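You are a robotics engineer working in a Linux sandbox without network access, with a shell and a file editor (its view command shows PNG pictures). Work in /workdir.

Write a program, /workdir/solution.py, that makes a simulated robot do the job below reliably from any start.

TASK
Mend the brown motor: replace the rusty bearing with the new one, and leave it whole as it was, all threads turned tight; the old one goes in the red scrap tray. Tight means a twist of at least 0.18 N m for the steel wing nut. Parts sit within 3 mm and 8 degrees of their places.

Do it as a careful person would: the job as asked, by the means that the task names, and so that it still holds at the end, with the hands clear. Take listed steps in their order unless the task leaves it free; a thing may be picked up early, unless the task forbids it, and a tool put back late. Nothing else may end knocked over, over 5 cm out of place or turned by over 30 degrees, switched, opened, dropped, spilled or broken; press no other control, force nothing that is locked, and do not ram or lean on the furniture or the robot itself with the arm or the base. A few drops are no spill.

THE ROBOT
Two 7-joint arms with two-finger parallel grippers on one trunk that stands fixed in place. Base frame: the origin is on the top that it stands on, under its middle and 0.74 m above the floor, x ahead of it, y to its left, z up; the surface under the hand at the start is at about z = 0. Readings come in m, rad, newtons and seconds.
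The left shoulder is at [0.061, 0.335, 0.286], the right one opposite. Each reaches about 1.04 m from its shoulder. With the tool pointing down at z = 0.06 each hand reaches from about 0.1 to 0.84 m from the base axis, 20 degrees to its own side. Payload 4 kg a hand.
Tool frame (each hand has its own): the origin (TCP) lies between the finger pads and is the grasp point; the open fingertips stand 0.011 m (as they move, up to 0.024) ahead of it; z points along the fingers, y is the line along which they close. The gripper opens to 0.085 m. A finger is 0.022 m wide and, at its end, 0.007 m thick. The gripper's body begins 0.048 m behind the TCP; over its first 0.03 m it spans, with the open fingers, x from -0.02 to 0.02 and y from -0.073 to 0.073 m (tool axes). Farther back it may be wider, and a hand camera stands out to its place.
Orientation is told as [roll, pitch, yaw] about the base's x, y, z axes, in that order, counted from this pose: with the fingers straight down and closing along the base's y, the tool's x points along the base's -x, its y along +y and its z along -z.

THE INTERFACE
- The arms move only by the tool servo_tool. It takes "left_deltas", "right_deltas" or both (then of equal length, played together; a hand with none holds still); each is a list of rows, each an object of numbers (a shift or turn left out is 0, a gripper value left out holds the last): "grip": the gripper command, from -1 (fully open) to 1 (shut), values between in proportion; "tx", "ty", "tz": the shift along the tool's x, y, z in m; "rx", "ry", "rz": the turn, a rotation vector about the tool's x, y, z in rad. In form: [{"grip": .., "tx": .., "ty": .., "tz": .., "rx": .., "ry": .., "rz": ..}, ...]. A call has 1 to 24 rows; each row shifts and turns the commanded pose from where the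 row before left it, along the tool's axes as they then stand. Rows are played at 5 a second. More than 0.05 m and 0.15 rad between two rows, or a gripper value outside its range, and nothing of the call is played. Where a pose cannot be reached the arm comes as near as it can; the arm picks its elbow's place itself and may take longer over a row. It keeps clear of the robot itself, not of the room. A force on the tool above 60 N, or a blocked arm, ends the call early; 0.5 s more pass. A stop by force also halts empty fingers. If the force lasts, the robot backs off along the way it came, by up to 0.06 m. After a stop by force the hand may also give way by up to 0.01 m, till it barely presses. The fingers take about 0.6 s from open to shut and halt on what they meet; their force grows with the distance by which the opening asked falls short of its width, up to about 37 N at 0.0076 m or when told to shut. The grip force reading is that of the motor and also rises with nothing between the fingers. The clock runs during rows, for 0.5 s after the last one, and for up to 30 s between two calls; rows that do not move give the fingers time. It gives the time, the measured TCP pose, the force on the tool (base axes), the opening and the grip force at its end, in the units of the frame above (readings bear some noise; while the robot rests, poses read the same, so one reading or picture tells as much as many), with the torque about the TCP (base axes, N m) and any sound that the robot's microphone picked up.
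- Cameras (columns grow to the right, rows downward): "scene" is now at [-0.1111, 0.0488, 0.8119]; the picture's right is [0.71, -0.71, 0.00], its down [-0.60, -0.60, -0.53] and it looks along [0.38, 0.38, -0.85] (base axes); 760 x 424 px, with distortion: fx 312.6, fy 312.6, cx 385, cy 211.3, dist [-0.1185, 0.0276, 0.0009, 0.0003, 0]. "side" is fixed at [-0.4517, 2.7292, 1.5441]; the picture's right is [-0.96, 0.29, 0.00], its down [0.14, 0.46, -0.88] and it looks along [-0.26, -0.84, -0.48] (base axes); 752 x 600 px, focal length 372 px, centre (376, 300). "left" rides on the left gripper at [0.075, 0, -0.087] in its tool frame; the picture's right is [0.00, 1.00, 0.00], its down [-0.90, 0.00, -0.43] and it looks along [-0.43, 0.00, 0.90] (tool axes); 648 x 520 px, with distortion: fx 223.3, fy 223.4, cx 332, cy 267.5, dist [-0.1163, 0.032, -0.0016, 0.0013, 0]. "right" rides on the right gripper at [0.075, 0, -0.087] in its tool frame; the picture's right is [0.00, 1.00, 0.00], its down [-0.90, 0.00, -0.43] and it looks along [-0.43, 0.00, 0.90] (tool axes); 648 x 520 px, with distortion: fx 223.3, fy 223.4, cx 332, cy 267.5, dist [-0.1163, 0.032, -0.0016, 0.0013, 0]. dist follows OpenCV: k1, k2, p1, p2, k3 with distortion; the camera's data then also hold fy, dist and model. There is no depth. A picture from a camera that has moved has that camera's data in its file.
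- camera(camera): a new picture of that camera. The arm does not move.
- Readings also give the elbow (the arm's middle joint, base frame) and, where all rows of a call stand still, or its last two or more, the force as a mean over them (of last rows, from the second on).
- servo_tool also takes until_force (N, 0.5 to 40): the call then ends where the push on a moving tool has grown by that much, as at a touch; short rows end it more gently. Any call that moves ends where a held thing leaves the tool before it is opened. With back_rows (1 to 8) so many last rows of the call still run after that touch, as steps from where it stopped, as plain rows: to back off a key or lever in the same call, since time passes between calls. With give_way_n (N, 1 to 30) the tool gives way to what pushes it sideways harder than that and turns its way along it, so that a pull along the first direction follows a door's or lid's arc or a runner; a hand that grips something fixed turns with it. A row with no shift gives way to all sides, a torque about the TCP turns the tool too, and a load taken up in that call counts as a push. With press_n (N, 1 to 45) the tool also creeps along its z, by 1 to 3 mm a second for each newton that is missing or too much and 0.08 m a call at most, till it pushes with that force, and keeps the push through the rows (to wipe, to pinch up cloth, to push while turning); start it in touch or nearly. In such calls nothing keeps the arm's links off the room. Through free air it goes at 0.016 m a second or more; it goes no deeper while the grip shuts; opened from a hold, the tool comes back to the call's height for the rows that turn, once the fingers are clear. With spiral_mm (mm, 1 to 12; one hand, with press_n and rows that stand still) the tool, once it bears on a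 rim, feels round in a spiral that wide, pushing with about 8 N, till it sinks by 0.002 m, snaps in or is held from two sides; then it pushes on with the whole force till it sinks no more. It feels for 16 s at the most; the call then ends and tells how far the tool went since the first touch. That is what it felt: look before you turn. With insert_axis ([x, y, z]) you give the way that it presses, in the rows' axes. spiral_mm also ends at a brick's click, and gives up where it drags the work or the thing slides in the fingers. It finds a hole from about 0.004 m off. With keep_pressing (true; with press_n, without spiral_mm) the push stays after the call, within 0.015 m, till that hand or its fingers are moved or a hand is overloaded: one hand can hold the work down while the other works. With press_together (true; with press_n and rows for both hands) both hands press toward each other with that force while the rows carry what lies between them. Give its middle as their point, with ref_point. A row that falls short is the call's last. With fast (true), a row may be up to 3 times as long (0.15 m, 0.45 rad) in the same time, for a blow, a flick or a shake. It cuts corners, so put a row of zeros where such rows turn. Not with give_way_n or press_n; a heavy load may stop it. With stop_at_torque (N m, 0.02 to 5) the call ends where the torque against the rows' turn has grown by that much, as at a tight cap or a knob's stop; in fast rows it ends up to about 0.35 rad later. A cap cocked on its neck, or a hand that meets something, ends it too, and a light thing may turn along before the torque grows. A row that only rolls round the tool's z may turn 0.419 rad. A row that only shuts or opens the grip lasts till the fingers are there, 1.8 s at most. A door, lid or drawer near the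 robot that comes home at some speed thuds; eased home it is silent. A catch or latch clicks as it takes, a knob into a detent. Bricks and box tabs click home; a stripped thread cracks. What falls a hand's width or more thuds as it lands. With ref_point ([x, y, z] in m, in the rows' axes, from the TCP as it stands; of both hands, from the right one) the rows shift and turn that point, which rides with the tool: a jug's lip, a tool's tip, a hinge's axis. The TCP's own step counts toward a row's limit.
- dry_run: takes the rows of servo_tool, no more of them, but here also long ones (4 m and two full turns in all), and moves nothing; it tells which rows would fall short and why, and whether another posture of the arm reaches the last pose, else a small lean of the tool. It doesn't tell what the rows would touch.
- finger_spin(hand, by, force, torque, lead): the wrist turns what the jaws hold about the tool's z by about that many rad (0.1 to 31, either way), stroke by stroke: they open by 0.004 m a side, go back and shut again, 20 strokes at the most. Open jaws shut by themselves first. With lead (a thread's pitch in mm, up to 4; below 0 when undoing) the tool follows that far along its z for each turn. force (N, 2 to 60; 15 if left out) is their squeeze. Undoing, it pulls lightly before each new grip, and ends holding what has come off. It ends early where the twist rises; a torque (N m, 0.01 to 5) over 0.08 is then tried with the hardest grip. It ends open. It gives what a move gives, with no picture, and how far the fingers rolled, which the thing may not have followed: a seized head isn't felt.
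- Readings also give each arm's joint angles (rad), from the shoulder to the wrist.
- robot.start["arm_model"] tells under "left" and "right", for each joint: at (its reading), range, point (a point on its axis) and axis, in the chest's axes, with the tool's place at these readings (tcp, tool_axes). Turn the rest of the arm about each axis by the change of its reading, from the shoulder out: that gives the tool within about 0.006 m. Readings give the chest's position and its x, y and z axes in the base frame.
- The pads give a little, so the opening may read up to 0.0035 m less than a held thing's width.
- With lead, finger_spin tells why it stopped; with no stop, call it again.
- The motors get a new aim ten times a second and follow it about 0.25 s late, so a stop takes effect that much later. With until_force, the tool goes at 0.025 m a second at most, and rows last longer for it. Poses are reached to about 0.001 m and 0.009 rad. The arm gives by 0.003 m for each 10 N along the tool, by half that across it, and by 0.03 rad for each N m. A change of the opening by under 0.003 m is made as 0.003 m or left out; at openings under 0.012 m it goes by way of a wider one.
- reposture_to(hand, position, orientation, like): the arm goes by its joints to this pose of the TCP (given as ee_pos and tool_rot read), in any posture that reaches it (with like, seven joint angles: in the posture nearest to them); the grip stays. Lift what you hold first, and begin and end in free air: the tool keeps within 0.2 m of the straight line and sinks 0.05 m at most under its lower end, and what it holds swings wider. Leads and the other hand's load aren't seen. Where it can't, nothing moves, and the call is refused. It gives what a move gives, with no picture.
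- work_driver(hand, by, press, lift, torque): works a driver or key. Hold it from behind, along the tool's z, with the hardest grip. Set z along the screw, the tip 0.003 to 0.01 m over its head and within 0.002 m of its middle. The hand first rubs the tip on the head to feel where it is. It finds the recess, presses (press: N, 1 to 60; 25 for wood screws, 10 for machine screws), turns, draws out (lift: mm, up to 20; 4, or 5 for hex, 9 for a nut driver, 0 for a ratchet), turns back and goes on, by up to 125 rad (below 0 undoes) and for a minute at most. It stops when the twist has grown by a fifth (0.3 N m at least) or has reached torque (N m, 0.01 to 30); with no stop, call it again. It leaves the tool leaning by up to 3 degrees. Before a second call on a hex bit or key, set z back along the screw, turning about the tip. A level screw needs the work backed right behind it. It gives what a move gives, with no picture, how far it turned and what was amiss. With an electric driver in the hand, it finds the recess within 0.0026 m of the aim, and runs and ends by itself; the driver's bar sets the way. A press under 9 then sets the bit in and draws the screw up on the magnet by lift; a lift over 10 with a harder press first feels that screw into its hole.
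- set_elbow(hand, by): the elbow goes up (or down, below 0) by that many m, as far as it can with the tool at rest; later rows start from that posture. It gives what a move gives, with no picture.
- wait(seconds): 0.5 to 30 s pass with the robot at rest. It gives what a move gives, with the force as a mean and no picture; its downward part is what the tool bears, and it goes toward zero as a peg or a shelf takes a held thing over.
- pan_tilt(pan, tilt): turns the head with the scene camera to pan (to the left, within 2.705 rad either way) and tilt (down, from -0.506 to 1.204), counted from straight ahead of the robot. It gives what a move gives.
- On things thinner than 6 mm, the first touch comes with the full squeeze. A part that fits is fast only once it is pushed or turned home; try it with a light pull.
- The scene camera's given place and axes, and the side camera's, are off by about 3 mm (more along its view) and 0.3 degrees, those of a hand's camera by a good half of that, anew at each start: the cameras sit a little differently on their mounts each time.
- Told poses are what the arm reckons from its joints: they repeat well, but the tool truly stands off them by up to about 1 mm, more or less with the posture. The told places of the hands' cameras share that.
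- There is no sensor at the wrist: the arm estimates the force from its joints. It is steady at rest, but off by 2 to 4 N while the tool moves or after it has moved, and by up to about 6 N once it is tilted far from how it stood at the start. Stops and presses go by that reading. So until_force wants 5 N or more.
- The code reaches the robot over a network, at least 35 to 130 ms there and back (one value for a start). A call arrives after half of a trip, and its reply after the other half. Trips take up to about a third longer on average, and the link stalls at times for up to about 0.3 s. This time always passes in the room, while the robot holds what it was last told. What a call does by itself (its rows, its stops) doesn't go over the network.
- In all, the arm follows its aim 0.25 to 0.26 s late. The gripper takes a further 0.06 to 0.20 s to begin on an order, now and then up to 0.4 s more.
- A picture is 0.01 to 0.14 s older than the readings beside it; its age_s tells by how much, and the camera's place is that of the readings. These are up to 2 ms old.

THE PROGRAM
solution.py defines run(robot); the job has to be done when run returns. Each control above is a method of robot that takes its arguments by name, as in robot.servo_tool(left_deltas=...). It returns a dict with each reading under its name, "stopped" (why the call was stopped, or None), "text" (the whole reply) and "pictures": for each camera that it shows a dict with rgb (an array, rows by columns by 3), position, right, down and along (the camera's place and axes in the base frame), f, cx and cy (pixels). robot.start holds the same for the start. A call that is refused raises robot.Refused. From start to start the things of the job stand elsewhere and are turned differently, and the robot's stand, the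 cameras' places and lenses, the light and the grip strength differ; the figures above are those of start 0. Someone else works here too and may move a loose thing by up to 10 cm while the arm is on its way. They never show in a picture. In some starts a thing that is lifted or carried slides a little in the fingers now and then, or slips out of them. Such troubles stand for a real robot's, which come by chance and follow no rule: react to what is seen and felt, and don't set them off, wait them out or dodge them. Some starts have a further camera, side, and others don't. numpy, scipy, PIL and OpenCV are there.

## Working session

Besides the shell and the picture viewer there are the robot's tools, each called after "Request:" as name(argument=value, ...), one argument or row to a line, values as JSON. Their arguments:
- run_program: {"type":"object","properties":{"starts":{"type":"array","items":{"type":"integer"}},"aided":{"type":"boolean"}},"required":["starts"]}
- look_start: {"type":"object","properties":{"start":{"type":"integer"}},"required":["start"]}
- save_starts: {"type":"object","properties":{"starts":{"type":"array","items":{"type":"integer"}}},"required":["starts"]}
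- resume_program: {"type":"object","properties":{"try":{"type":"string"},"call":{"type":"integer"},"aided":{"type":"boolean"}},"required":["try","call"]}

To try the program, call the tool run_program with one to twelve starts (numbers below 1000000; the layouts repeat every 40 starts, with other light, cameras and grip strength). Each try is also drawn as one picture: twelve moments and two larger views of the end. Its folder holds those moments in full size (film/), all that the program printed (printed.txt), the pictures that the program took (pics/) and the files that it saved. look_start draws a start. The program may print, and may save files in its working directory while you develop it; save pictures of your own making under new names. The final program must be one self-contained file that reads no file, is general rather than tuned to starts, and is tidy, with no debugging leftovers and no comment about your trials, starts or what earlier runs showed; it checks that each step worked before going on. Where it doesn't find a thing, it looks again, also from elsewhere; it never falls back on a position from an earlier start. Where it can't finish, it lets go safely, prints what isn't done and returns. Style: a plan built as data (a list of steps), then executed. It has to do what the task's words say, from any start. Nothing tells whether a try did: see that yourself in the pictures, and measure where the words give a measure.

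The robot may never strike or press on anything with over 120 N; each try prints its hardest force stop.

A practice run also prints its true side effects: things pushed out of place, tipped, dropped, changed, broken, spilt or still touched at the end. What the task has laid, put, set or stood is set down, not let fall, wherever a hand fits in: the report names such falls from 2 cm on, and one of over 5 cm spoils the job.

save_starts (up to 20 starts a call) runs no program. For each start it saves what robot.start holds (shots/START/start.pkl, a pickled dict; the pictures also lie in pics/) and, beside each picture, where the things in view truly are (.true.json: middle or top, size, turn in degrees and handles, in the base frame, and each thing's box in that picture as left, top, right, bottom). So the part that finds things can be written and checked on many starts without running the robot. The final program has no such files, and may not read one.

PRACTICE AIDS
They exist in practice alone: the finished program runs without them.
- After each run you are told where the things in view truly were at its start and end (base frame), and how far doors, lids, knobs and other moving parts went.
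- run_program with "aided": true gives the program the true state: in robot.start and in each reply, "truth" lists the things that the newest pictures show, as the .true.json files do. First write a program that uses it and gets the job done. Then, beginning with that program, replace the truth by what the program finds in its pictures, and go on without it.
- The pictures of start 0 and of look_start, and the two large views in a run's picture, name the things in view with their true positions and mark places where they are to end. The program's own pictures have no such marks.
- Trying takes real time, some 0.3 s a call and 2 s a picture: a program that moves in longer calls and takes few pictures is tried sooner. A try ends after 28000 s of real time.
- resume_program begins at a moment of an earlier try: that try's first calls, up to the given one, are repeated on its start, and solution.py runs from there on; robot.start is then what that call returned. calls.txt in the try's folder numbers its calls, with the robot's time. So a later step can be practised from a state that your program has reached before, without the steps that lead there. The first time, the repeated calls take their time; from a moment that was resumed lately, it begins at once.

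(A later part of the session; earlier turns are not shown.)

```bash
cd /workdir && sed -n 381,800p src/c_job.py; cat src/z_dev.py; cat build.sh sec.sh; cat dev/lib.py
```

```text
    def hold_over_shaft(self, yaw):
        """Bring the load's bore over the shaft and the cover's holes over the studs."""
        hand, kind = self.hand, self.load.kind
        high = at_height(self.motor, SHAFT_TOP + 0.012 + self.hang)
        self.travel(high, yaw)
        view, level = self.inspect_load()
        if not level:
            raise Setback(f"the {self.load.name} has shifted in the fingers")
        if kind is COVER:
            foot, axis = hand.place + hand.axes @ self.load_pose.foot, hand.axes @ self.load_pose.axis
            holes, clearness = threefold_angle(view, HOLE_BANDS, foot + 0.0015 * axis, axis)
            if clearness < 0.05:
                raise Setback("the cover's holes are not to be seen")
            yaw = hand.yaw + nearest_alike(self.stud_angle - holes, 0, THIRD)
        else:
            self.measure_motor(view)
        axes = hand.axes_for(high, yaw)
        for height in (SHAFT_TOP + 0.012, kind.entry + 0.006):
            hand.settle(at_height(self.motor, height) - axes @ self.load_pose.foot, axes)

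    def slide_home(self):
        """Lower the load along the shaft onto its seat, feeling for the way where it catches."""
        hand, kind = self.hand, self.load.kind
        yaw, nudges = hand.yaw, [0.012, -0.012, 0.024, -0.024, 0.038, -0.038]
        stages = [(kind.entry - 0.006, 0.002), (max(kind.seat, STUD_TOP) + 0.005, 0.005), (kind.seat - 0.008, 0.002)]
        for _ in range(9):
            for height, step in stages:
                if hand.place[2] > height + self.hang + 0.001 and hand.feel_down(height + self.hang, step):
                    break
            self.check_load()
            foot = self.load.foot[2]
            if foot < kind.seat + 0.003:
                return
            if kind is COVER and abs(foot - STUD_TOP) < 0.004:
                if not nudges:
                    break
                hand.rise_to(STUD_TOP + 0.004 + self.hang)
                place = at_height(self.motor, STUD_TOP + 0.004)
                axes = hand.axes_for(hand.place, yaw + nudges.pop(0))
                hand.settle(place - axes @ self.load_pose.foot, axes)
            else:
                hand.feel_round()
                self.check_load()
                if self.load.foot[2] > foot - 0.002:
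                    break
        raise Setback(f"the {self.load.name} does not go down onto its seat")

    def put_on(self, name):
        part = self.parts[name]
        view = self.look_down(self.motor)
        self.measure_motor(view)
        if part.kind is COVER and not self.on_motor(part.foot):
            self.measure_studs(view, STUD_BANDS, STUD_TOP - 0.003)
        if part.foot is None or not self.on_motor(part.foot) or not self.seated_as_seen(part):
            self.take_level(part)
            self.hold_over_shaft(nearest_alike(-part.turn, self.home, 2 * np.pi))
            self.slide_home()
            self.open_up()
            if not self.seated_as_seen(part):
                raise Setback(f"the {name} is not on its seat")

    def seated_as_seen(self, part):
        self.locate(part)
        return self.seated(part)

    def nut_from_above(self, nut, view, near):
        """The pose of an upright nut close to near, and the yaw to take it with."""
        pose = best_match([view], NUT.bands, NUT.face, near, 0.004, 0.0002)
        pose = fit_edges([view], NUT.edges, pose, 2, 36) if pose.score > NUT.clear_score else None
        if not pose or pose.score < 0.45:
            return None, None
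        return pose, nearest_alike(wing_angle(view, pose.foot), self.home, np.pi)

    def grip_nut_on_stud(self, nut):
        """Take hold of a nut on its stud; tell whether it is there."""
        self.measure_motor(self.look_down(self.motor))
        height = np.clip(nut.foot[2], NUT.seat, NUT.seat + THREAD_LENGTH)
        stud = at_height(self.stud(NUT_NAMES.index(nut.name)), height)
        pose, yaw = self.nut_from_above(nut, self.look_down(stud), stud)
        if pose:
            self.close_on(nut, pose, yaw)
            self.load = None
        return bool(pose)

    def stroke(self, nut, turn, step=Hand.ROW_ROLL, **options):
        """Turn the held nut, counter-clockwise for a turn over zero; tell whether that was stopped."""
        hand, place, yaw = self.hand, self.hand.place, self.hand.yaw
        stopped = hand.play(hand.roll_rows(turn, step), **options)
        self.drift = at_height(hand.place - place, 0)
        nut.foot[2] += THREAD_PITCH * (hand.yaw - yaw) / (2 * np.pi)
        if abs(hand.opening - NUT.width) > 0.004:
            raise Setback(f"the fingers lost the {nut.name}")
        return stopped

    def regrip(self, nut, turn):
        """Go back over the wings and take hold anew, nearer to where the stud drew the hand."""
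        hand, lift = self.hand, 0.018
        height = np.clip(nut.foot[2], NUT.seat, NUT.seat + THREAD_LENGTH) + NUT.hang
        along, across, _ = (hand.axes.T @ self.drift / 2).tolist()
        hand.go([hand.grip_row(NUT.gap), {"tx": along, "ty": across, "tz": -lift}] + hand.roll_rows(turn)
                + [{"tz": float(lift + hand.aim[2] - height)}, {}, hand.grip_row(0)])

    def comes_off(self):
        """Try the held nut with a light pull."""
        hand, height = self.hand, self.hand.place[2]
        hand.go([{"tz": -0.004}, {}])
        free = hand.place[2] - height > 0.0025
        if not free:
            hand.go([{"tz": 0.004}])
        return free

    def unscrew(self, name):
        hand, nut = self.hand, self.parts[name]
        if not self.grip_nut_on_stud(nut):
            return self.take_off_stray(nut)
        turn = self.home + np.pi / 2 - hand.yaw
        for _ in range(24):
            if self.stroke(nut, turn):
                raise Setback(hand.reading["stopped"])
            height = hand.place[2]
            if nut.foot[2] > NUT.seat + 0.8 * THREAD_LENGTH and self.comes_off():
                self.note_load(nut, Pose(hand.place - (height - NUT.seat - THREAD_LENGTH) * UP, UP, 0))
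                return self.park()
            turn = np.pi
            self.regrip(nut, -turn)
        raise Setback(f"the {name} does not come off")

    def take_off_stray(self, nut):
        if self.on_motor(self.locate(nut).foot):
            self.take_nut(nut)
            self.park()

    def take_nut(self, nut):
        foot = self.locate(nut).foot
        foot[2] = foot[2] if self.on_motor(foot) else BOARD_TOP
        pose, yaw = self.nut_from_above(nut, self.look_down(foot), foot)
        if not pose:
            raise Setback(f"the {nut.name} is not where it was seen")
        self.close_on(nut, pose, yaw)
        self.draw_out()

    def set_on_stud(self, name):
        hand, nut, index = self.hand, self.parts[name], NUT_NAMES.index(name)
        self.measure_motor(self.look_down(self.motor))
        view = self.look_down(self.stud(index))
        stud = best_match([view], STUD_BANDS, 0, at_height(self.stud(index), STUD_TOP), 0.004, 0.0001)
        if stud.score < 0.06:
            raise Setback(f"the stud of the {name} is not to be seen")
        self.take_nut(nut)
        yaw = hand.yaw
        axes = self.travel(stud.foot + (0.01 + self.hang) * UP, yaw)
        self.hand.view()
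        for along, across in NUT_TRIES:
            hand.settle(stud.foot + 0.003 * UP + axes @ ([along, across, 0] - self.load_pose.foot), axes)
            hand.feel_down(NUT.seat + THREAD_LENGTH - 0.004 + self.hang, 0.0015, force=5)
            self.check_load()
            if abs(nut.foot[2] - NUT.seat - THREAD_LENGTH) < 0.003:
                self.open_up()
                nut.foot = at_height(stud.foot, NUT.seat + THREAD_LENGTH)
                return
            hand.rise_to(STUD_TOP + 0.003 + self.hang)
        raise Setback(f"the {name} does not go onto its stud")

    def tighten(self, name):
        hand, nut = self.hand, self.parts[name]
        if not self.grip_nut_on_stud(nut):
            self.set_on_stud(name)
            raise Setback(f"the {name} was not on its stud")
        turn = self.home - np.pi / 2 - hand.yaw
        for _ in range(20):
            step = Hand.ROW_ROLL if nut.foot[2] > NUT.seat + 0.001 else 0.14
            if self.stroke(nut, turn, step, stop_at_torque=0.33) or hand.twist > TIGHT_TWIST:
                if self.pull_tight(nut):
                    break
            turn = nearest_alike(0, self.home + np.pi / 2 - hand.yaw, np.pi)
            self.regrip(nut, turn)
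            turn = self.home - np.pi / 2 - hand.yaw
        else:
            raise Setback(f"the {name} does not get tight")
        hand.grip(NUT.gap)
        hand.rise_to(hand.place[2] + 0.03, 0.015)
        if nut.foot[2] > NUT.seat + 0.0012:
            raise Setback(f"the {name} jams before it is down")
        nut.foot[2] = NUT.seat

    def pull_tight(self, nut):
        """Turn on in small steps till several readings agree that the nut is tight."""
        twists = [self.hand.twist]
        for _ in range(14):
            self.stroke(nut, -0.06)
            twists.append(self.hand.twist)
            if len(twists) >= 3 and np.mean(twists[-3:]) > TIGHT_TWIST:
                return True
            if len(twists) >= 5 and np.mean(twists) < 0.1:
                break
        return False

    def recover(self):
        """Get back to an empty hand, clear of the work."""
        hand = self.hand
        hand.wait(0.5)
        self.check_load()
        if self.load:
            self.park()
        elif hand.place[2] < LOOK_HEIGHT:
            hand.grip(min(hand.opening + 0.012, Hand.FULL_OPENING))
            hand.rise_to(LOOK_HEIGHT, 0.02)

    def withdraw(self):
        self.hand.rise_to(SURVEY_HEIGHT)


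# ------------------------------------------------------------------ the plan

NUT_NAMES = ["first wing nut", "second wing nut", "third wing nut"]
NUT_TRIES = [(0, 0), (0.001, 0), (-0.001, 0), (0, 0.001), (0, -0.001), (0.002, 0), (-0.002, 0)]
PARTS = {"canopy": CANOPY, "cover": COVER, "rusty bearing": RUSTY_BEARING, "new bearing": NEW_BEARING,
         **{name: NUT for name in NUT_NAMES}}

Step = namedtuple("Step", "text action arguments")
PLAN = [
    Step("find the motor", Job.survey, ()),
    Step("take the canopy off", Job.take_off, ("canopy",)),
    *[Step(f"take the {name} off", Job.unscrew, (name,)) for name in NUT_NAMES],
    Step("look for room for the cover", Job.map_board, ()),
    Step("take the cover off", Job.take_off, ("cover",)),
    Step("lay the rusty bearing in the red tray", Job.scrap, ("rusty bearing",)),
    Step("fit the new bearing", Job.put_on, ("new bearing",)),
    Step("put the cover back", Job.put_on, ("cover",)),
    *[step for name in NUT_NAMES for step in (
        Step(f"set the {name} on its stud", Job.set_on_stud, (name,)),
        Step(f"turn the {name} tight", Job.tighten, (name,)))],
    Step("put the canopy back", Job.put_on, ("canopy",)),
]
TRIES = 5


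def carry_out(robot, job, step):
    """Try a step till it has worked; tell whether it has."""
    for _ in range(TRIES):
        try:
            step.action(job, *step.arguments)
            return True
        except (Setback, robot.Refused) as setback:
            print(f"{step.text}: {setback}")
        for _ in range(TRIES):
            try:
                job.recover()
                break
            except (Setback, robot.Refused) as setback:
                print(f"freeing the hand: {setback}")
        else:
            return False
    return False


def run(robot):
    job = Job(robot)
    for index, step in enumerate(PLAN):
        if not carry_out(robot, job, step):
            print("Not done: " + "; ".join(left.text for left in PLAN[index:]) + ".")
            break
    else:
        print("The motor is mended.")
    job.withdraw()


# ================= dev logging (not part of the final program)
import builtins, pickle, time, traceback, os
_log = open('log.txt', 'w')
_state = {'n': 0, 'pic': 0, 'truth': {}, 'job': None}
def _f(x):
    if isinstance(x, Pose): return f'P({_f(x.foot)} t{np.degrees(tilt_of(x.axis * np.sign(x.axis[2]))):.1f}@{np.degrees(np.arctan2(x.axis[1], x.axis[0])):.0f} s{x.score:.2f})'
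    if isinstance(x, Part): return x.name
    if isinstance(x, View): return f'v{x.n}'
    if isinstance(x, np.ndarray) and x.shape == (3,): return '[' + ' '.join(f'{v*1e3:.1f}' for v in x) + ']'
    if isinstance(x, np.ndarray) and x.size > 6: return '.'
    if isinstance(x, (tuple, list)): return '(' + ' '.join(_f(v) for v in x) + ')' if len(x) < 7 and not (x and isinstance(x[0], (Band, Edge))) else '.'
    if isinstance(x, (float, np.floating)): return f'{x:.4f}'
    if callable(x): return '.'
    return str(x)
def log(*a): builtins.print(*a, file=_log, flush=True)
def print(*a):
    log('!!', *a); builtins.print(*[str(x)[:110] for x in a])
class _Proxy:
    def __init__(s, r): s.r = r; s.start = r.start; s.Refused = r.Refused; s.note(r.start)
    def note(s, rep):
        out = []
        tcp = np.array(rep['left_ee_pos'])
        for i, t in enumerate(rep.get('truth') or []):
            if 'centre' not in t or 'tilt' not in t or 'board' in t['name'] or 'coil' in t['name']: continue
            c = np.array(t['centre']); key = t['name']
            L = _state['truth'].setdefault(key, [])
            if key == 'steel wing nut' and len(L) < 3 and all(np.linalg.norm(c - o[0]) > 0.03 for o in L) or not L:
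                L.append([c, t['tilt'], c - tcp, t['yaw']]); continue
            o = min(L, key=lambda o: min(np.linalg.norm(c - o[0]), np.linalg.norm(c - tcp - o[2]) + 0.001))
            moved = np.abs(c - o[0]).max() > 0.0011 or abs(t['tilt'] - o[1]) > 1.5
            relm = np.abs(c - tcp - o[2]).max() > 0.0016 or abs(t['tilt'] - o[1]) > 1.5
            if moved and relm or ('motor' in key and 'cover' not in key and abs(t['yaw'] - o[3]) > 0.5):
                out.append(f"{key.split()[0][:3]+key.split()[-1][:3]}{_f(c)}t{t['tilt']}y{t['yaw']:.0f} rel{_f(c - tcp)}")
            if moved or abs(t['yaw'] - o[3]) > 0.5: o[0], o[1], o[3] = c, t['tilt'], t['yaw']
            o[2] = c - tcp
        return ' T:' + ' '.join(out) if out else ''
    def __getattr__(s, name):
        def call(**kw):
            t0 = time.time()
            rep = getattr(s.r, name)(**kw)
            _state['n'] += 1
            if name == 'camera':
                _state['pic'] += 1
                h = _state['job'].hand
                rep = {**h.reading, **rep}
                pic = dict(rep['pictures'][kw['camera']], tcp=rep['left_ee_pos'], rot=rep['left_tool_rot'], opening=rep['left_opening'], truth=rep.get('truth'), mount=h.mount, gains=h.gains)
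                pic['png'] = cv2.imencode('.png', pic.pop('rgb'))[1]
                pickle.dump(pic, open(f"v{_state['pic']}.pkl", 'wb'))
                log(f"  #{_state['n']} PIC v{_state['pic']}" + s.note(rep))
                return rep
            if name == 'wait' and kw['seconds'] == 0.5:
                t = s.note(rep)
                if t: log(t)
                return rep
            rows = kw.get('left_deltas', [])
            opt = ' '.join(f'{k[:6]}={v}' for k, v in kw.items() if k != 'left_deltas')
            extra = [x[:90] for x in rep['text'].split('\n') if x and not x.startswith(('left_', 'right_', 'chest', 'head', 'time', 'pictures', 'left joints allow', 'stopped', 'truth'))]
            st = rep['stopped'] or ''
            st = 'TOUCH' if 'changed by as much' in st else st[:90]
            r = rep['left_tool_rot']
            log(f"  #{_state['n']} {rep['time']:.0f}s {len(rows)}r {opt} {_f(np.array(rep['left_ee_pos']))} r{r[0]*1e3:.0f},{r[1]*1e3:.0f},{r[2]:.3f} F{rep['left_ft_force'][0]:.0f},{rep['left_ft_force'][1]:.0f},{rep['left_ft_force'][2]:.0f} M{rep['left_moment'][2]:.2f} o{rep['left_opening']*1e3:.1f} {st} {extra or ''}" + s.note(rep))
            return rep
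        return call
def _wrap(owner, name, before=False):
    fn = owner[name] if isinstance(owner, dict) else getattr(owner, name)
    def w(*a, **k):
        args = ' '.join(_f(x) for x in a if not isinstance(x, (Job, Hand)))
        if before: log(f' >{name} {args}')
        r = fn(*a, **k)
        if not before: log(f' ={name} {args} -> {_f(r)}')
        return r
    if isinstance(owner, dict): owner[name] = w
    else: setattr(owner, name, w)
_vi = View.__init__
def _vinit(s, *a): _vi(s, *a); s.n = _state['pic']
View.__init__ = _vinit
for _n in ('fit_edges', 'best_match', 'fit_mount', 'threefold_angle', 'wing_angle', 'find_tray'): _wrap(globals(), _n)
for _n in ('free_spot', 'grip_yaw', 'comes_off'): _wrap(Job, _n)
for _n in ('close_on', 'lay_down', 'locate', 'hold_over_shaft', 'slide_home', 'recover', 'pull_tight'): _wrap(Job, _n, True)
_wrap(Hand, 'settle', True)
_ji = Job.__init__
def _jinit(s, robot): _ji(s, robot); _state['job'] = s
Job.__init__ = _jinit
_co = carry_out
def carry_out(robot, job, step):
    log(f"STEP {step.text} at call {_state['n']} cpu {time.process_time():.0f}")
    st = {k: v for k, v in job.__dict__.items() if k not in ('hand', 'board', 'parts', 'load', 'load_pose')}
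    st.update(feet={n: p.foot for n, p in job.parts.items()}, mount=job.hand.mount, gains=job.hand.gains, easy=job.hand.easy_yaw, board=job.board and job.board.__dict__['angle'], call=_state['n'])
    pickle.dump(st, open(f'state{PLAN.index(step)}.pkl', 'wb'))
    return _co(robot, job, step)
_run = run
def run(robot):
    t0 = time.time()
    try: _run(_Proxy(robot))
    except Exception:
        log(traceback.format_exc()); builtins.print(traceback.format_exc()[-500:])
    log('real', time.time() - t0)
#!/bin/bash
cd /workdir
cat src/a_vision.py src/b_hand.py src/c_job.py > solution.py
[ "$1" = dev ] && cat src/z_dev.py >> solution.py
[ -n "$2" ] && cat "$2" >> solution.py
python3 -c "import ast;ast.parse(open('solution.py').read())" && wc -l solution.py
#!/bin/bash
# sec.sh run pattern [maxlines] : log of one step
awk -v p="$2" '/^STEP/{on=($0~p)} on' runs/$1/log.txt | cut -c1-${4:-190} | head -${3:-200}
import sys,pickle,json,glob,os,time
exec(open('/workdir/src/a_vision.py').read())
np.set_printoptions(precision=2,suppress=True,linewidth=200)
def save(ims,cols,f='/workdir/v/a.png'):
    ims=[np.clip(i,0,255).astype(np.uint8) for i in ims]
    ims=[np.dstack([i]*3) if i.ndim==2 else i for i in ims]
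    h=max(i.shape[0] for i in ims);w=max(i.shape[1] for i in ims)
    ims=[cv2.copyMakeBorder(i,0,h-i.shape[0]+2,0,w-i.shape[1]+2,0) for i in ims]
    while len(ims)%cols: ims.append(np.zeros_like(ims[0]))
    cv2.imwrite(f,np.vstack([np.hstack(ims[i:i+cols]) for i in range(0,len(ims),cols)])[:,:,::-1])
def startpic(n):
    s=pickle.load(open(f'/workdir/shots/{n}/start.pkl','rb'))
    d=json.load(open(f'/workdir/shots/{n}/pics/000_left.true.json'))
    return dict(s['pictures']['left'],truth=d if isinstance(d,list) else d.get('things',d))
def pk(f): return pickle.load(open('/workdir/runs/'+f+'.pkl','rb'))
def truth(p,name): return [t for t in p['truth'] if name in t['name'] and 'centre' in t]
def ortho(v,c,half,res,f='rgb'): return v.sample(f,plane_grid(np.array(c,float),UP,int(half/res),res))[::-1]
def vw(run,n):
    p=pickle.load(open(f'/workdir/runs/{run}/v{n}.pkl','rb')); p['rgb']=cv2.imdecode(p['png'],1)
    v=View(p,p['mount'],p['gains']); v.p=p; v.n=n; return v
def nviews(run): return len(glob.glob(f'/workdir/runs/{run}/v*.pkl'))
def crop(v,pt,half=0.03,size=240,f='rgb'):
    pt=np.array(pt,float); c=v.pixels(pt); h=half/v.pixel_size(pt); s=size/2/h
    M=np.array([[s,0,size/2-s*c[0]],[0,s,size/2-s*c[1]]],float)
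    return cv2.warpAffine(v.features[f],M,(size,size),flags=cv2.INTER_CUBIC)
```

```bash
cd /workdir && ls runs | tail -20; for s in 3 4 10 12 16 20 23 28; do echo "=== $s"; grep -n '^!!' runs/016_start$s/log.txt | cut -c1-160; done
```

```text
012_start0
012_start11
012_start2
013_start0
014_start0
015_start0
015_start11
015_start2
016_start10
016_start12
016_start15
016_start16
016_start19
016_start20
016_start23
016_start28
016_start3
016_start30
016_start4
016_start5
=== 3
756:!! put the canopy back: the fingers missed the canopy
817:!! The motor is mended.
=== 4
490:!! set the first wing nut on its stud: stopped in row 3 (left hand): the held thing left the tool; the commanded pose is now the measured one
493:!! freeing the hand: the first wing nut slipped out
831:!! The motor is mended.
=== 10
869:!! The motor is mended.
=== 12
824:!! The motor is mended.
=== 16
849:!! The motor is mended.
=== 20
622:!! set the first wing nut on its stud: the first wing nut is not to be found
1026:!! The motor is mended.
=== 23
327:!! lay the rusty bearing in the red tray: stopped in row 7 (left hand): the held thing left the tool; the commanded pose is now the measured one
330:!! freeing the hand: the rusty bearing slipped out
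866:!! The motor is mended.
=== 28
400:!! fit the new bearing: stopped in row 6 (left hand): the held thing left the tool; the commanded pose is now the measured one
403:!! freeing the hand: the new bearing slipped out
488:!! put the cover back: the fingers met something beside the cover
898:!! The motor is mended.
```

```bash
cd /workdir && ./sec.sh 016_start3 'take the canopy' 70 200
```

```text
STEP take the canopy off at call 33 cpu 6
 >locate canopy
  #34 49s 8r  [420.3 513.4 175.0] r-3,-2,-2.570 F1,-0,0 M-0.05 o85.2  
  #36 PIC v10
 =best_match (v10) . 0.0240 [483.6 553.4 263.5] 0.1200 0.0010 (0.0090 0.0484 0.0648 0.0960) -> P([483.6 555.4 96.0] t0.0@0 s1.13)
  #37 52s 6r  [479.3 553.0 174.4] r-3,-2,-2.570 F0,3,1 M-0.16 o85.2  
  #39 PIC v11
 =best_match (v10 v11) . 0.0240 [483.6 555.4 96.0] 0.0250 0.0010 . -> P([482.6 554.4 93.0] t0.0@0 s1.22)
 =best_match (v10 v11) . 0.0240 [482.6 554.4 93.0] 0.0040 0.0004 [90.0 93.0 96.0] ([0.0 0.0 1000.0]) -> P([483.4 554.8 96.0] t0.0@0 s1.29)
 =best_match (v10 v11) . 0.0240 [483.4 554.8 96.0] 0.0040 0.0004 . ([0.0 0.0 1000.0]) -> P([483.4 554.8 95.0] t0.0@0 s1.29)
 =fit_edges (v10 v11) . P([483.4 554.8 95.0] t0.0@0 s1.29) 5 -> P([483.7 555.1 95.7] t0.6@-135 s0.81)
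 =grip_yaw canopy P([483.5 555.0 96.0] t0.0@0 s0.81) -> -2.5740
 >close_on canopy P([483.5 555.0 96.0] t0.0@0 s0.81) -2.5740
  #40 56s 1r  [479.2 552.9 174.4] r-3,-2,-2.570 F0,3,1 M-0.16 o75.2  
  #41 57s 4r  [483.1 554.7 152.8] r-3,-2,-2.570 F1,0,1 M-0.07 o75.2  
 >settle [483.5 555.0 153.0] .
  #42 59s 6r until_=8 [483.1 554.7 127.4] r-3,-2,-2.570 F1,2,1 M-0.14 o75.2  
 >settle [483.5 555.0 128.0] .
  #43 61s 1r  [483.3 554.7 127.6] r-3,-2,-2.570 F1,2,1 M-0.07 o54.4  
 =free_spot cover -> [374.0 322.9 9.0]
 =free_spot canopy (([374.0 322.9 9.0] 0.0960)) -> [628.0 660.9 9.0]
 >lay_down [628.0 660.9 9.0] -2.5740
  #44 62s 4r  [483.3 554.9 172.3] r-3,-2,-2.570 F1,1,1 M-0.20 o54.4  
  #45 66s 15r  [627.6 661.6 58.4] r-3,-2,-2.570 F1,1,0 M-0.05 o54.4  
  #46 68s 12r until_=6 [628.3 661.1 40.6] r-3,-2,-2.570 F1,1,3 M-0.16 o54.4 TOUCH 
  #47 70s 1r  [628.2 661.0 40.6] r-3,-2,-2.570 F1,1,2 M-0.16 o75.6  
  #48 71s 3r  [628.3 661.4 70.6] r-3,0,-2.570 F1,1,2 M-0.10 o75.6  
 >locate canopy
  #49 72s 1r  [627.4 660.6 99.7] r-3,-2,-2.570 F2,-0,-0 M-0.02 o75.6  
  #50 73s 6r  [565.4 620.4 175.7] r-3,-2,-2.570 F1,1,2 M-0.01 o75.6  
  #52 PIC v12
 =best_match (v12) . 0.0240 [628.4 660.0 264.0] 0.1200 0.0010 (0.0090 0.0484 0.0648 0.0960) -> P([628.4 661.0 9.0] t0.0@0 s0.68)
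  #53 76s 5r  [623.8 658.5 175.5] r-3,-2,-2.570 F1,0,2 M-0.04 o75.6  
  #55 PIC v13
 =best_match (v12 v13) . 0.0240 [628.4 661.0 9.0] 0.0250 0.0010 . -> P([628.4 661.0 5.0] t0.0@0 s0.69)
 =best_match (v12 v13) . 0.0240 [628.4 661.0 5.0] 0.0040 0.0004 [2.0 5.0 8.0] ([0.0 0.0 1000.0]) -> P([628.0 661.0 5.0] t0.0@0 s0.71)
 =best_match (v12 v13) . 0.0240 [628.0 661.0 5.0] 0.0040 0.0004 . ([0.0 0.0 1000.0]) -> P([628.4 661.0 7.0] t0.0@0 s0.72)
 =fit_edges (v12 v13) . P([628.4 661.0 7.0] t0.0@0 s0.72) 5 -> P([628.8 661.1 8.1] t0.4@167 s0.96)
```

```bash
cd /workdir && sed -n 735,790p runs/016_start3/log.txt | cut -c1-230
```

```text
 >locate canopy
  #546 1139s 9r  [564.4 620.5 175.7] r-5,5,-2.573 F2,1,2 M-0.03 o24.4  
  #548 PIC v71
 =best_match (v71) . 0.0240 [627.3 659.9 264.6] 0.1200 0.0010 (0.0090 0.0484 0.0648 0.0960) -> P([628.3 660.9 9.0] t0.0@0 s0.64)
  #549 1142s 6r  [624.2 658.1 176.3] r-5,5,-2.573 F2,1,1 M0.07 o24.4  
  #551 PIC v72
 =best_match (v71 v72) . 0.0240 [628.3 660.9 9.0] 0.0250 0.0010 . -> P([628.3 660.9 5.0] t0.0@0 s0.68)
 =best_match (v71 v72) . 0.0240 [628.3 660.9 5.0] 0.0040 0.0004 [2.0 5.0 8.0] ([0.0 0.0 1000.0]) -> P([628.7 661.3 8.0] t0.0@0 s0.70)
 =best_match (v71 v72) . 0.0240 [628.7 661.3 8.0] 0.0040 0.0004 . ([0.0 0.0 1000.0]) -> P([628.3 660.9 6.0] t0.0@0 s0.70)
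 =fit_edges (v71 v72) . P([628.3 660.9 6.0] t0.0@0 s0.70) 5 -> P([629.2 661.3 8.6] t0.9@-149 s0.92)
 =grip_yaw canopy P([628.9 661.1 9.0] t0.0@0 s0.92) -> -2.5740
 >close_on canopy P([628.9 661.1 9.0] t0.0@0 s0.92) -2.5740
  #552 1147s 1r  [624.2 658.2 176.3] r-5,5,-2.573 F2,1,1 M0.06 o75.6  
  #553 1149s 6r  [629.5 661.7 66.2] r-5,5,-2.573 F1,-0,3 M0.16 o75.6   T:crecan[637.0 567.0 21.0]t0y-137 rel[7.5 -94.7 -45.2]
 >settle [628.9 661.1 66.0] .
  #554 1150s 2r  [629.5 661.7 66.2] r-5,5,-2.573 F1,-0,3 M0.17 o75.6  
  #555 1151s 2r  [629.0 660.8 66.1] r-5,5,-2.573 F1,-0,3 M0.10 o75.6  
  #556 1153s 7r until_=8 [628.6 661.0 40.6] r-5,5,-2.573 F2,0,2 M-0.03 o75.6  
 >settle [628.9 661.1 41.0] .
  #557 1154s 1r  [628.6 661.0 40.7] r-5,5,-2.573 F2,0,2 M-0.04 o45.6  
  #558 1155s 1r  [628.6 661.0 40.6] r-5,5,-2.573 F2,0,2 M-0.03 o75.6  
!! put the canopy back: the fingers missed the canopy
 >recover 
  #560 1157s 1r  [628.7 661.1 40.6] r-5,5,-2.573 F2,0,2 M-0.04 o85.2  
  #561 1159s 7r  [627.5 661.7 174.6] r-5,5,-2.571 F1,0,2 M-0.20 o85.2  
  #562 1162s 11r  [419.7 511.9 172.8] r-5,5,-2.573 F0,1,1 M0.03 o85.2  
  #564 PIC v73
 =best_match (v73) . 0.0171 [482.4 554.1 48.0] 0.0200 0.0010 -> P([482.4 554.1 48.0] t0.0@0 s0.79)
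 =fit_edges (v73) . P([482.4 554.1 48.0] t0.0@0 s0.79) 2 -> P([482.6 554.0 48.0] t0.0@0 s0.99)
 >locate canopy
  #565 1166s 9r  [565.6 621.0 176.5] r-5,5,-2.573 F2,1,1 M-0.07 o85.2  
  #567 PIC v74
 =best_match (v74) . 0.0240 [628.3 660.1 265.1] 0.1200 0.0010 (0.0090 0.0484 0.0648 0.0960) -> P([637.3 567.1 9.0] t0.0@0 s0.65)
  #568 1169s 6r  [573.6 526.5 174.5] r-5,5,-2.573 F1,1,2 M-0.10 o85.2  
  #570 PIC v75
  #571 1172s 6r  [632.4 564.4 175.1] r-5,5,-2.573 F1,1,1 M0.07 o85.2  
  #573 PIC v76
 =best_match (v75 v76) . 0.0240 [637.3 567.1 9.0] 0.0250 0.0010 . -> P([636.3 567.1 9.0] t0.0@0 s0.68)
 =best_match (v75 v76) . 0.0240 [636.3 567.1 9.0] 0.0040 0.0004 [6.0 9.0 12.0] ([0.0 0.0 1000.0]) -> P([636.7 566.7 9.0] t0.0@0 s0.71)
 =best_match (v75 v76) . 0.0240 [636.7 566.7 9.0] 0.0040 0.0004 . ([0.0 0.0 1000.0]) -> P([636.7 566.7 8.0] t0.0@0 s0.71)
 =fit_edges (v75 v76) . P([636.7 566.7 8.0] t0.0@0 s0.71) 5 -> P([637.6 567.3 9.8] t1.9@-144 s0.94)
 =grip_yaw canopy P([636.9 566.8 9.0] t0.0@0 s0.94) -> -2.5240
 >close_on canopy P([636.9 566.8 9.0] t0.0@0 s0.94) -2.5240
  #574 1175s 1r  [632.3 564.4 175.0] r-5,5,-2.573 F1,1,1 M0.08 o75.2  
  #575 1177s 5r  [637.3 567.3 65.9] r2,5,-2.522 F1,1,3 M0.17 o75.2  
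 >settle [636.9 566.8 66.0] .
  #576 1179s 7r until_=8 [637.4 567.4 40.7] r2,5,-2.522 F2,0,0 M0.04 o75.2  
 >settle [636.9 566.8 41.0] .
  #577 1180s 1r  [637.4 567.5 40.9] r2,5,-2.522 F2,0,0 M-0.01 o53.6  
  #578 1182s 2r  [637.0 567.4 60.3] r2,5,-2.522 F2,-0,1 M-0.01 o53.6  
  #580 PIC v77
 =best_match (v77) . 0.0240 [636.3 567.0 28.0] 0.0120 0.0006 . ([0.0 -0.0 1000.0]) -> P([634.5 565.8 26.0] t0.0@-20 s0.84)
 =fit_edges (v77) . P([634.5 565.8 26.0] t0.0@-20 s0.84) 5 -> P([635.5 566.3 27.4] t0.6@39 s0.66)
 >hold_over_shaft -2.5220
  #581 1184s 4r  [636.9 567.3 100.8] r2,5,-2.522 F0,0,1 M-0.22 o53.6  
  #582 1187s 13r  [482.1 554.1 173.1] r-5,3,-2.522 F2,1,1 M-0.06 o53.6  
```

```bash
cd /workdir && sed -n 465,492p runs/016_start28/log.txt | cut -c1-230; echo; sed -n 560,660p runs/016_start20/log.txt | grep -v '  #' | cut -c1-200
```

```text
 =fit_edges (v48 v49) . P([482.1 554.3 67.0] t0.0@0 s0.86) 5 -> P([481.2 553.8 68.8] t5.9@26 s0.77)
STEP put the cover back at call 338 cpu 63
  #339 660s 5r  [407.9 548.2 174.9] r0,-5,-3.072 F1,2,-1 M-0.09 o50.4  
  #341 PIC v50
 =best_match (v50) . 0.0000 [482.5 554.2 48.4] 0.0200 0.0010 -> P([482.5 554.2 48.4] t0.0@0 s1.18)
 =fit_edges (v50) . P([482.5 554.2 48.4] t0.0@0 s1.18) 2 -> P([482.5 553.8 48.4] t0.0@0 s1.00)
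 =threefold_angle v50 . [482.5 553.8 61.8] -> (1.3010 0.7435)
 >locate cover
  #342 664s 10r  [314.7 326.3 175.8] r0,-5,-3.072 F-0,0,-1 M-0.08 o50.4  
  #344 PIC v51
 =best_match (v51) . 0.0171 [388.1 330.8 259.5] 0.1200 0.0010 (0.0090 0.0480 0.0484 0.0648) -> P([390.1 331.8 9.0] t0.0@0 s0.73)
  #345 667s 6r  [385.3 331.2 175.0] r0,-5,-3.073 F0,-0,-1 M-0.01 o50.4  
  #347 PIC v52
 =best_match (v51 v52) . 0.0171 [390.1 331.8 9.0] 0.0250 0.0010 . -> P([390.1 331.8 9.0] t0.0@0 s0.71)
 =best_match (v51 v52) . 0.0171 [390.1 331.8 9.0] 0.0040 0.0004 [6.0 9.0 12.0] ([0.0 0.0 1000.0]) -> P([389.7 331.4 6.0] t0.0@0 s0.71)
 =best_match (v51 v52) . 0.0171 [389.7 331.4 6.0] 0.0040 0.0004 . ([0.0 0.0 1000.0]) -> P([389.7 331.4 7.0] t0.0@0 s0.71)
 =fit_edges (v51 v52) . P([389.7 331.4 7.0] t0.0@0 s0.71) 5 -> P([390.0 331.6 9.1] t0.2@-41 s0.91)
 =grip_yaw cover P([390.0 331.5 9.0] t0.0@0 s0.91) -> -3.0700
 >close_on cover P([390.0 331.5 9.0] t0.0@0 s0.91) -3.0700
  #348 681s 1r  [385.3 331.2 175.0] r0,-5,-3.073 F0,-0,-1 M-0.04 o70.4  
  #349 683s 5r  [389.5 331.1 86.3] r0,-5,-3.073 F-1,2,-1 M0.05 o70.4   T:motcov[413.0 370.0 33.0]t0y-136 rel[23.5 38.9 -53.3]
 >settle [390.0 331.5 86.0] .
  #350 684s 7r until_=8 [390.2 331.3 73.0] r-5,-4,-3.072 F-0,2,1 M0.06 o70.4 TOUCH 
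!! put the cover back: the fingers met something beside the cover
 >recover 
  #352 686s 1r  [389.9 331.0 72.9] r-3,-4,-3.073 F1,1,-2 M0.01 o82.4  
  #353 688s 6r  [389.5 331.4 174.6] r-3,-2,-3.073 F1,-0,-1 M-0.16 o82.4  
  #354 691s 10r  [406.7 548.2 174.1] r-3,-5,-3.072 F-0,0,-0 M-0.05 o82.4  

 =best_match (v64 v65) . 0.0080 [540.1 494.2 73.0] 0.0040 0.0004 [70.0 73.0 76.0] ([0.0 0.0 1000.0]) -> P([540.5 495.0 73.0] t0.0@0 s0.10)
 =best_match (v64 v65) . 0.0080 [540.5 495.0 73.0] 0.0040 0.0004 . ([0.0 0.0 1000.0]) -> P([540.5 495.4 71.0] t0.0@0 s0.10)
 =best_match (v66) . 0.0080 [292.5 537.7 266.3] 0.1500 0.0010 (0.0090 0.0484 0.0510 0.0648) -> P([396.5 530.7 51.0] t0.0@0 s0.21)
 =best_match (v67 v68) . 0.0080 [396.5 530.7 51.0] 0.0250 0.0010 . -> P([410.5 555.7 41.0] t0.0@0 s0.11)
 =best_match (v67 v68) . 0.0080 [410.5 555.7 41.0] 0.0040 0.0004 [38.0 41.0 44.0] ([0.0 0.0 1000.0]) -> P([410.1 558.1 41.0] t0.0@0 s0.12)
 =best_match (v67 v68) . 0.0080 [410.1 558.1 41.0] 0.0040 0.0004 . ([0.0 0.0 1000.0]) -> P([410.1 558.1 41.0] t0.0@0 s0.12)
 =best_match (v69) . 0.0080 [461.6 367.8 266.2] 0.1500 0.0010 (0.0090 0.0484 0.0510 0.0648) -> P([458.6 466.8 48.4] t0.0@0 s0.14)
 =best_match (v70 v71) . 0.0080 [458.6 466.8 48.4] 0.0250 0.0010 . -> P([469.6 487.8 13.0] t0.0@0 s0.13)
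 =best_match (v70 v71) . 0.0080 [469.6 487.8 13.0] 0.0040 0.0004 [10.0 13.0 16.0] ([0.0 0.0 1000.0]) -> P([469.2 488.2 13.0] t0.0@0 s0.13)
 =best_match (v70 v71) . 0.0080 [469.2 488.2 13.0] 0.0040 0.0004 . ([0.0 0.0 1000.0]) -> P([469.2 488.2 12.0] t0.0@0 s0.13)
 =best_match (v72) . 0.0080 [398.2 643.8 265.8] 0.1500 0.0010 (0.0090 0.0484 0.0510 0.0648) -> P([401.2 513.8 9.0] t0.0@0 s0.30)
 =best_match (v73 v74) . 0.0080 [401.2 513.8 9.0] 0.0250 0.0010 . -> P([413.2 537.8 41.0] t0.0@0 s0.10)
 =best_match (v73 v74) . 0.0080 [413.2 537.8 41.0] 0.0040 0.0004 [38.0 41.0 44.0] ([0.0 0.0 1000.0]) -> P([412.0 541.8 41.0] t0.0@0 s0.11)
 =best_match (v73 v74) . 0.0080 [412.0 541.8 41.0] 0.0040 0.0004 . ([0.0 0.0 1000.0]) -> P([411.2 545.8 42.0] t0.0@0 s0.11)
 =best_match (v75) . 0.0080 [567.8 472.6 265.6] 0.1500 0.0010 (0.0090 0.0484 0.0510 0.0648) -> P([698.8 505.6 9.0] t0.0@0 s0.18)
 =best_match (v76 v77) . 0.0080 [698.8 505.6 9.0] 0.0250 0.0010 . -> P([681.8 481.6 1.0] t0.0@0 s0.10)
 =best_match (v76 v77) . 0.0080 [681.8 481.6 1.0] 0.0040 0.0004 [-2.0 1.0 4.0] ([0.0 0.0 1000.0]) -> P([685.0 485.2 -2.0] t0.0@0 s0.11)
 =best_match (v76 v77) . 0.0080 [685.0 485.2 -2.0] 0.0040 0.0004 . ([0.0 0.0 1000.0]) -> P([684.6 485.2 -4.0] t0.0@0 s0.11)
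 =best_match (v78) . 0.0080 [540.6 784.7 265.6] 0.1500 0.0010 (0.0090 0.0484 0.0510 0.0648) -> P([504.6 638.7 48.4] t0.0@0 s0.25)
 =best_match (v79 v80) . 0.0080 [504.6 638.7 48.4] 0.0250 0.0010 . -> P([494.6 613.7 61.0] t0.0@0 s0.14)
 =best_match (v79 v80) . 0.0080 [494.6 613.7 61.0] 0.0040 0.0004 [58.0 61.0 64.0] ([0.0 0.0 1000.0]) -> P([498.6 610.9 58.0] t0.0@0 s0.16)
 =best_match (v79 v80) . 0.0080 [498.6 610.9 58.0] 0.0040 0.0004 . ([0.0 0.0 1000.0]) -> P([499.0 610.5 55.0] t0.0@0 s0.17)
 =best_match (v81) . 0.0080 [710.0 614.6 265.4] 0.1500 0.0010 (0.0090 0.0484 0.0510 0.0648) -> P([846.0 690.6 9.0] t0.0@0 s0.16)
 =best_match (v82 v83) . 0.0080 [846.0 690.6 9.0] 0.0250 0.0010 . -> P([859.0 684.6 9.0] t0.0@0 s0.09)
 =best_match (v82 v83) . 0.0080 [859.0 684.6 9.0] 0.0040 0.0004 [6.0 9.0 12.0] ([0.0 0.0 1000.0]) -> P([859.0 684.6 9.0] t0.0@0 s0.09)
 =best_match (v82 v83) . 0.0080 [859.0 684.6 9.0] 0.0040 0.0004 . ([0.0 0.0 1000.0]) -> P([859.0 685.0 8.0] t0.0@0 s0.09)
!! set the first wing nut on its stud: the first wing nut is not to be found
 >recover 
 =best_match (v84) . 0.0171 [483.5 556.6 48.0] 0.0200 0.0010 -> P([483.5 556.6 48.0] t0.0@0 s0.79)
 =fit_edges (v84) . P([483.5 556.6 48.0] t0.0@0 s0.79) 2 -> P([483.7 556.5 48.0] t0.0@0 s0.99)
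 =best_match (v85) . 0 [505.4 640.1 64.8] 0.0040 0.0001 -> P([505.5 639.4 64.8] t0.0@0 s0.34)
 >locate first wing nut
 =best_match (v86) . 0.0080 [531.5 715.7 265.6] 0.1200 0.0010 (0.0090 0.0484 0.0510 0.0648) -> P([531.5 715.7 9.0] t0.0@0 s0.30)
 =best_match (v86 v87) . 0.0080 [531.5 715.7 9.0] 0.0250 0.0010 . -> P([531.5 715.7 9.0] t0.0@0 s0.28)
 =best_match (v86 v87) . 0.0080 [531.5 715.7 9.0] 0.0040 0.0004 [6.0 9.0 12.0] ([0.0 0.0 1000.0]) -> P([531.5 715.3 9.0] t0.0@0 s0.28)
 =best_match (v86 v87) . 0.0080 [531.5 715.3 9.0] 0.0040 0.0004 . ([0.0 0.0 1000.0]) -> P([531.5 715.3 10.0] t0.0@0 s0.29)
 =fit_edges (v86 v87) . P([531.5 715.3 10.0] t0.0@0 s0.29) 3 -> P([531.3 715.4 9.3] t0.0@0 s0.99)
 =best_match (v88) . 0.0080 [531.3 715.4 9.0] 0.0040 0.0002 -> P([531.5 715.2 9.0] t0.0@0 s0.30)
 =fit_edges (v88) . P([531.5 715.2 9.0] t0.0@0 s0.30) 2 36 -> P([531.4 715.3 9.0] t0.0@0 s0.97)
 =wing_angle v88 [531.4 715.3 9.0] -> 2.6600
 >close_on first wing nut P([531.4 715.3 9.0] t0.0@0 s0.97) -3.6232
 >settle [531.4 715.3 61.0] .
 >settle [531.4 715.3 36.0] .
 >settle [505.2 639.6 94.6] .
 >settle [506.1 639.1 94.6] .
```

```bash
cd /workdir && ./sec.sh 016_start20 'set the first' 40 220; grep -n 'wing nut\|stenut' runs/016_start20/log.txt | head -40 | cut -c1-220
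```

```text
STEP set the first wing nut on its stud at call 375 cpu 100
  #376 764s 5r  [409.6 565.0 175.0] r0,-2,3.013 F1,-2,1 M-0.24 o69.9  
  #378 PIC v55
 =best_match (v55) . 0.0171 [483.4 555.8 48.0] 0.0200 0.0010 -> P([483.4 556.8 48.0] t0.0@0 s0.79)
 =fit_edges (v55) . P([483.4 556.8 48.0] t0.0@0 s0.79) 2 -> P([483.5 556.6 48.0] t0.0@0 s1.00)
  #379 767s 6r  [431.3 649.4 174.6] r0,-2,3.013 F0,-2,1 M-0.22 o69.9  
  #381 PIC v56
 =best_match (v56) . 0 [505.2 640.2 64.8] 0.0040 0.0001 -> P([505.1 639.4 64.8] t0.0@0 s0.35)
 >locate first wing nut
  #382 770s 6r  [458.9 723.5 174.2] r0,-2,3.013 F0,-3,2 M-0.28 o69.9  
  #384 PIC v57
 =best_match (v57) . 0.0080 [532.4 715.9 264.8] 0.1200 0.0010 (0.0090 0.0484 0.0510 0.0648) -> P([505.4 638.9 48.4] t0.0@0 s0.29)
  #385 774s 6r  [431.8 648.9 174.8] r0,-2,3.013 F2,-0,-0 M-0.17 o69.9  
  #387 PIC v58
  #388 776s 5r  [500.7 639.6 174.5] r0,-2,3.013 F-0,-0,0 M-0.23 o69.9  
  #390 PIC v59
 =best_match (v58 v59) . 0.0080 [505.4 638.9 48.4] 0.0250 0.0010 . -> P([492.4 613.9 61.0] t0.0@0 s0.15)
 =best_match (v58 v59) . 0.0080 [492.4 613.9 61.0] 0.0040 0.0004 [58.0 61.0 64.0] ([0.0 0.0 1000.0]) -> P([494.0 612.3 58.0] t0.0@0 s0.16)
 =best_match (v58 v59) . 0.0080 [494.0 612.3 58.0] 0.0040 0.0004 . ([0.0 0.0 1000.0]) -> P([493.6 611.9 55.0] t0.0@0 s0.16)
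  #391 781s 11r  [307.7 442.3 269.7] r0,-2,3.013 F1,-0,0 M-0.07 o69.9  
  #393 PIC v60
 =best_match (v60) . 0.0080 [381.6 434.8 360.1] 0.2200 0.0010 (0.0090 0.0484 0.0510 0.0648) -> P([186.6 466.8 9.0] t0.0@0 s0.32)
  #394 785s 9r  [112.7 476.5 175.1] r59,-14,3.011 F1,0,2 M-0.27 o69.9  
  #396 PIC v61
  #397 788s 5r  [182.1 467.0 174.8] r0,2,3.012 F-0,-0,1 M-0.18 o69.9  
  #399 PIC v62
 =best_match (v61 v62) . 0.0080 [186.6 466.8 9.0] 0.0250 0.0010 . -> P([192.6 468.8 21.0] t0.0@0 s0.14)
 =best_match (v61 v62) . 0.0080 [192.6 468.8 21.0] 0.0040 0.0004 [18.0 21.0 24.0] ([0.0 0.0 1000.0]) -> P([193.0 469.2 21.0] t0.0@0 s0.14)
 =best_match (v61 v62) . 0.0080 [193.0 469.2 21.0] 0.0040 0.0004 . ([0.0 0.0 1000.0]) -> P([192.6 468.8 20.0] t0.0@0 s0.14)
  #400 793s 15r  [535.2 667.9 269.9] r0,2,3.012 F0,-2,2 M-0.36 o69.9  
  #402 PIC v63
 =best_match (v63) . 0.0080 [608.1 660.2 360.7] 0.2200 0.0010 (0.0090 0.0484 0.0510 0.0648) -> P([536.1 472.2 9.0] t0.0@0 s0.28)
  #403 798s 9r  [461.4 482.3 175.4] r0,2,3.012 F2,2,1 M-0.18 o69.9  
  #405 PIC v64
  #406 801s 6r  [531.3 473.0 175.2] r0,2,3.012 F-1,-0,1 M-0.18 o69.9  
  #408 PIC v65
 =best_match (v64 v65) . 0.0080 [536.1 472.2 9.0] 0.0250 0.0010 . -> P([540.1 494.2 73.0] t0.0@0 s0.10)
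 =best_match (v64 v65) . 0.0080 [540.1 494.2 73.0] 0.0040 0.0004 [70.0 73.0 76.0] ([0.0 0.0 1000.0]) -> P([540.5 495.0 73.0] t0.0@0 s0.10)
 =best_match (v64 v65) . 0.0080 [540.5 495.0 73.0] 0.0040 0.0004 . ([0.0 0.0 1000.0]) -> P([540.5 495.4 71.0] t0.0@0 s0.10)
  #409 806s 13r  [219.3 545.2 175.4] r0,2,3.012 F2,-2,1 M-0.04 o69.9  
80:STEP take the first wing nut off at call 55 cpu 10
90: >close_on first wing nut P([506.6 640.0 51.0] t0.0@0 s0.51) -2.3416
132: =free_spot first wing nut (([392.6 336.0 9.0] 0.0960)) -> [532.6 714.0 9.0]
140:STEP take the second wing nut off at call 102 cpu 11
151: >close_on second wing nut P([400.7 533.6 51.0] t0.0@0 s0.51) -2.3416
204: =free_spot second wing nut (([400.6 344.0 9.0] 0.0960)) -> [358.6 480.0 9.0]
212:STEP take the third wing nut off at call 159 cpu 12
223: >close_on third wing nut P([545.6 495.7 51.0] t0.0@0 s0.49) -2.3416
265: =free_spot third wing nut (([400.6 344.0 9.0] 0.0960)) -> [636.6 602.0 9.0]
523:STEP set the first wing nut on its stud at call 375 cpu 100
531: >locate first wing nut
622:!! set the first wing nut on its stud: the first wing nut is not to be found
631: >locate first wing nut
646: >close_on first wing nut P([531.4 715.3 9.0] t0.0@0 s0.97) -3.6232
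673:STEP turn the first wing nut tight at call 499 cpu 111
684: >close_on first wing nut P([505.3 639.5 57.0] t0.0@0 s0.57) -3.6232
716: >pull_tight first wing nut
723: >pull_tight first wing nut
729:STEP set the second wing nut on its stud at call 546 cpu 112
739: >locate second wing nut
754: >close_on second wing nut P([358.9 481.3 9.0] t0.0@0 s0.97) -3.6232
782:STEP turn the second wing nut tight at call 585 cpu 113
793: >close_on second wing nut P([399.3 533.8 57.0] t0.0@0 s0.61) -3.6632
807: >pull_tight second wing nut
824: >pull_tight second wing nut
837: >pull_tight second wing nut
844: >pull_tight second wing nut
850:STEP set the third wing nut on its stud at call 642 cpu 114
860: >locate third wing nut
875: >close_on third wing nut P([637.3 603.1 9.0] t0.0@0 s0.96) -3.6232
904:STEP turn the third wing nut tight at call 682 cpu 116
915: >close_on third wing nut P([542.6 494.5 57.0] t0.0@0 s0.61) -3.6232
947: >pull_tight third wing nut
954: >pull_tight third wing nut
961: >pull_tight third wing nut
```

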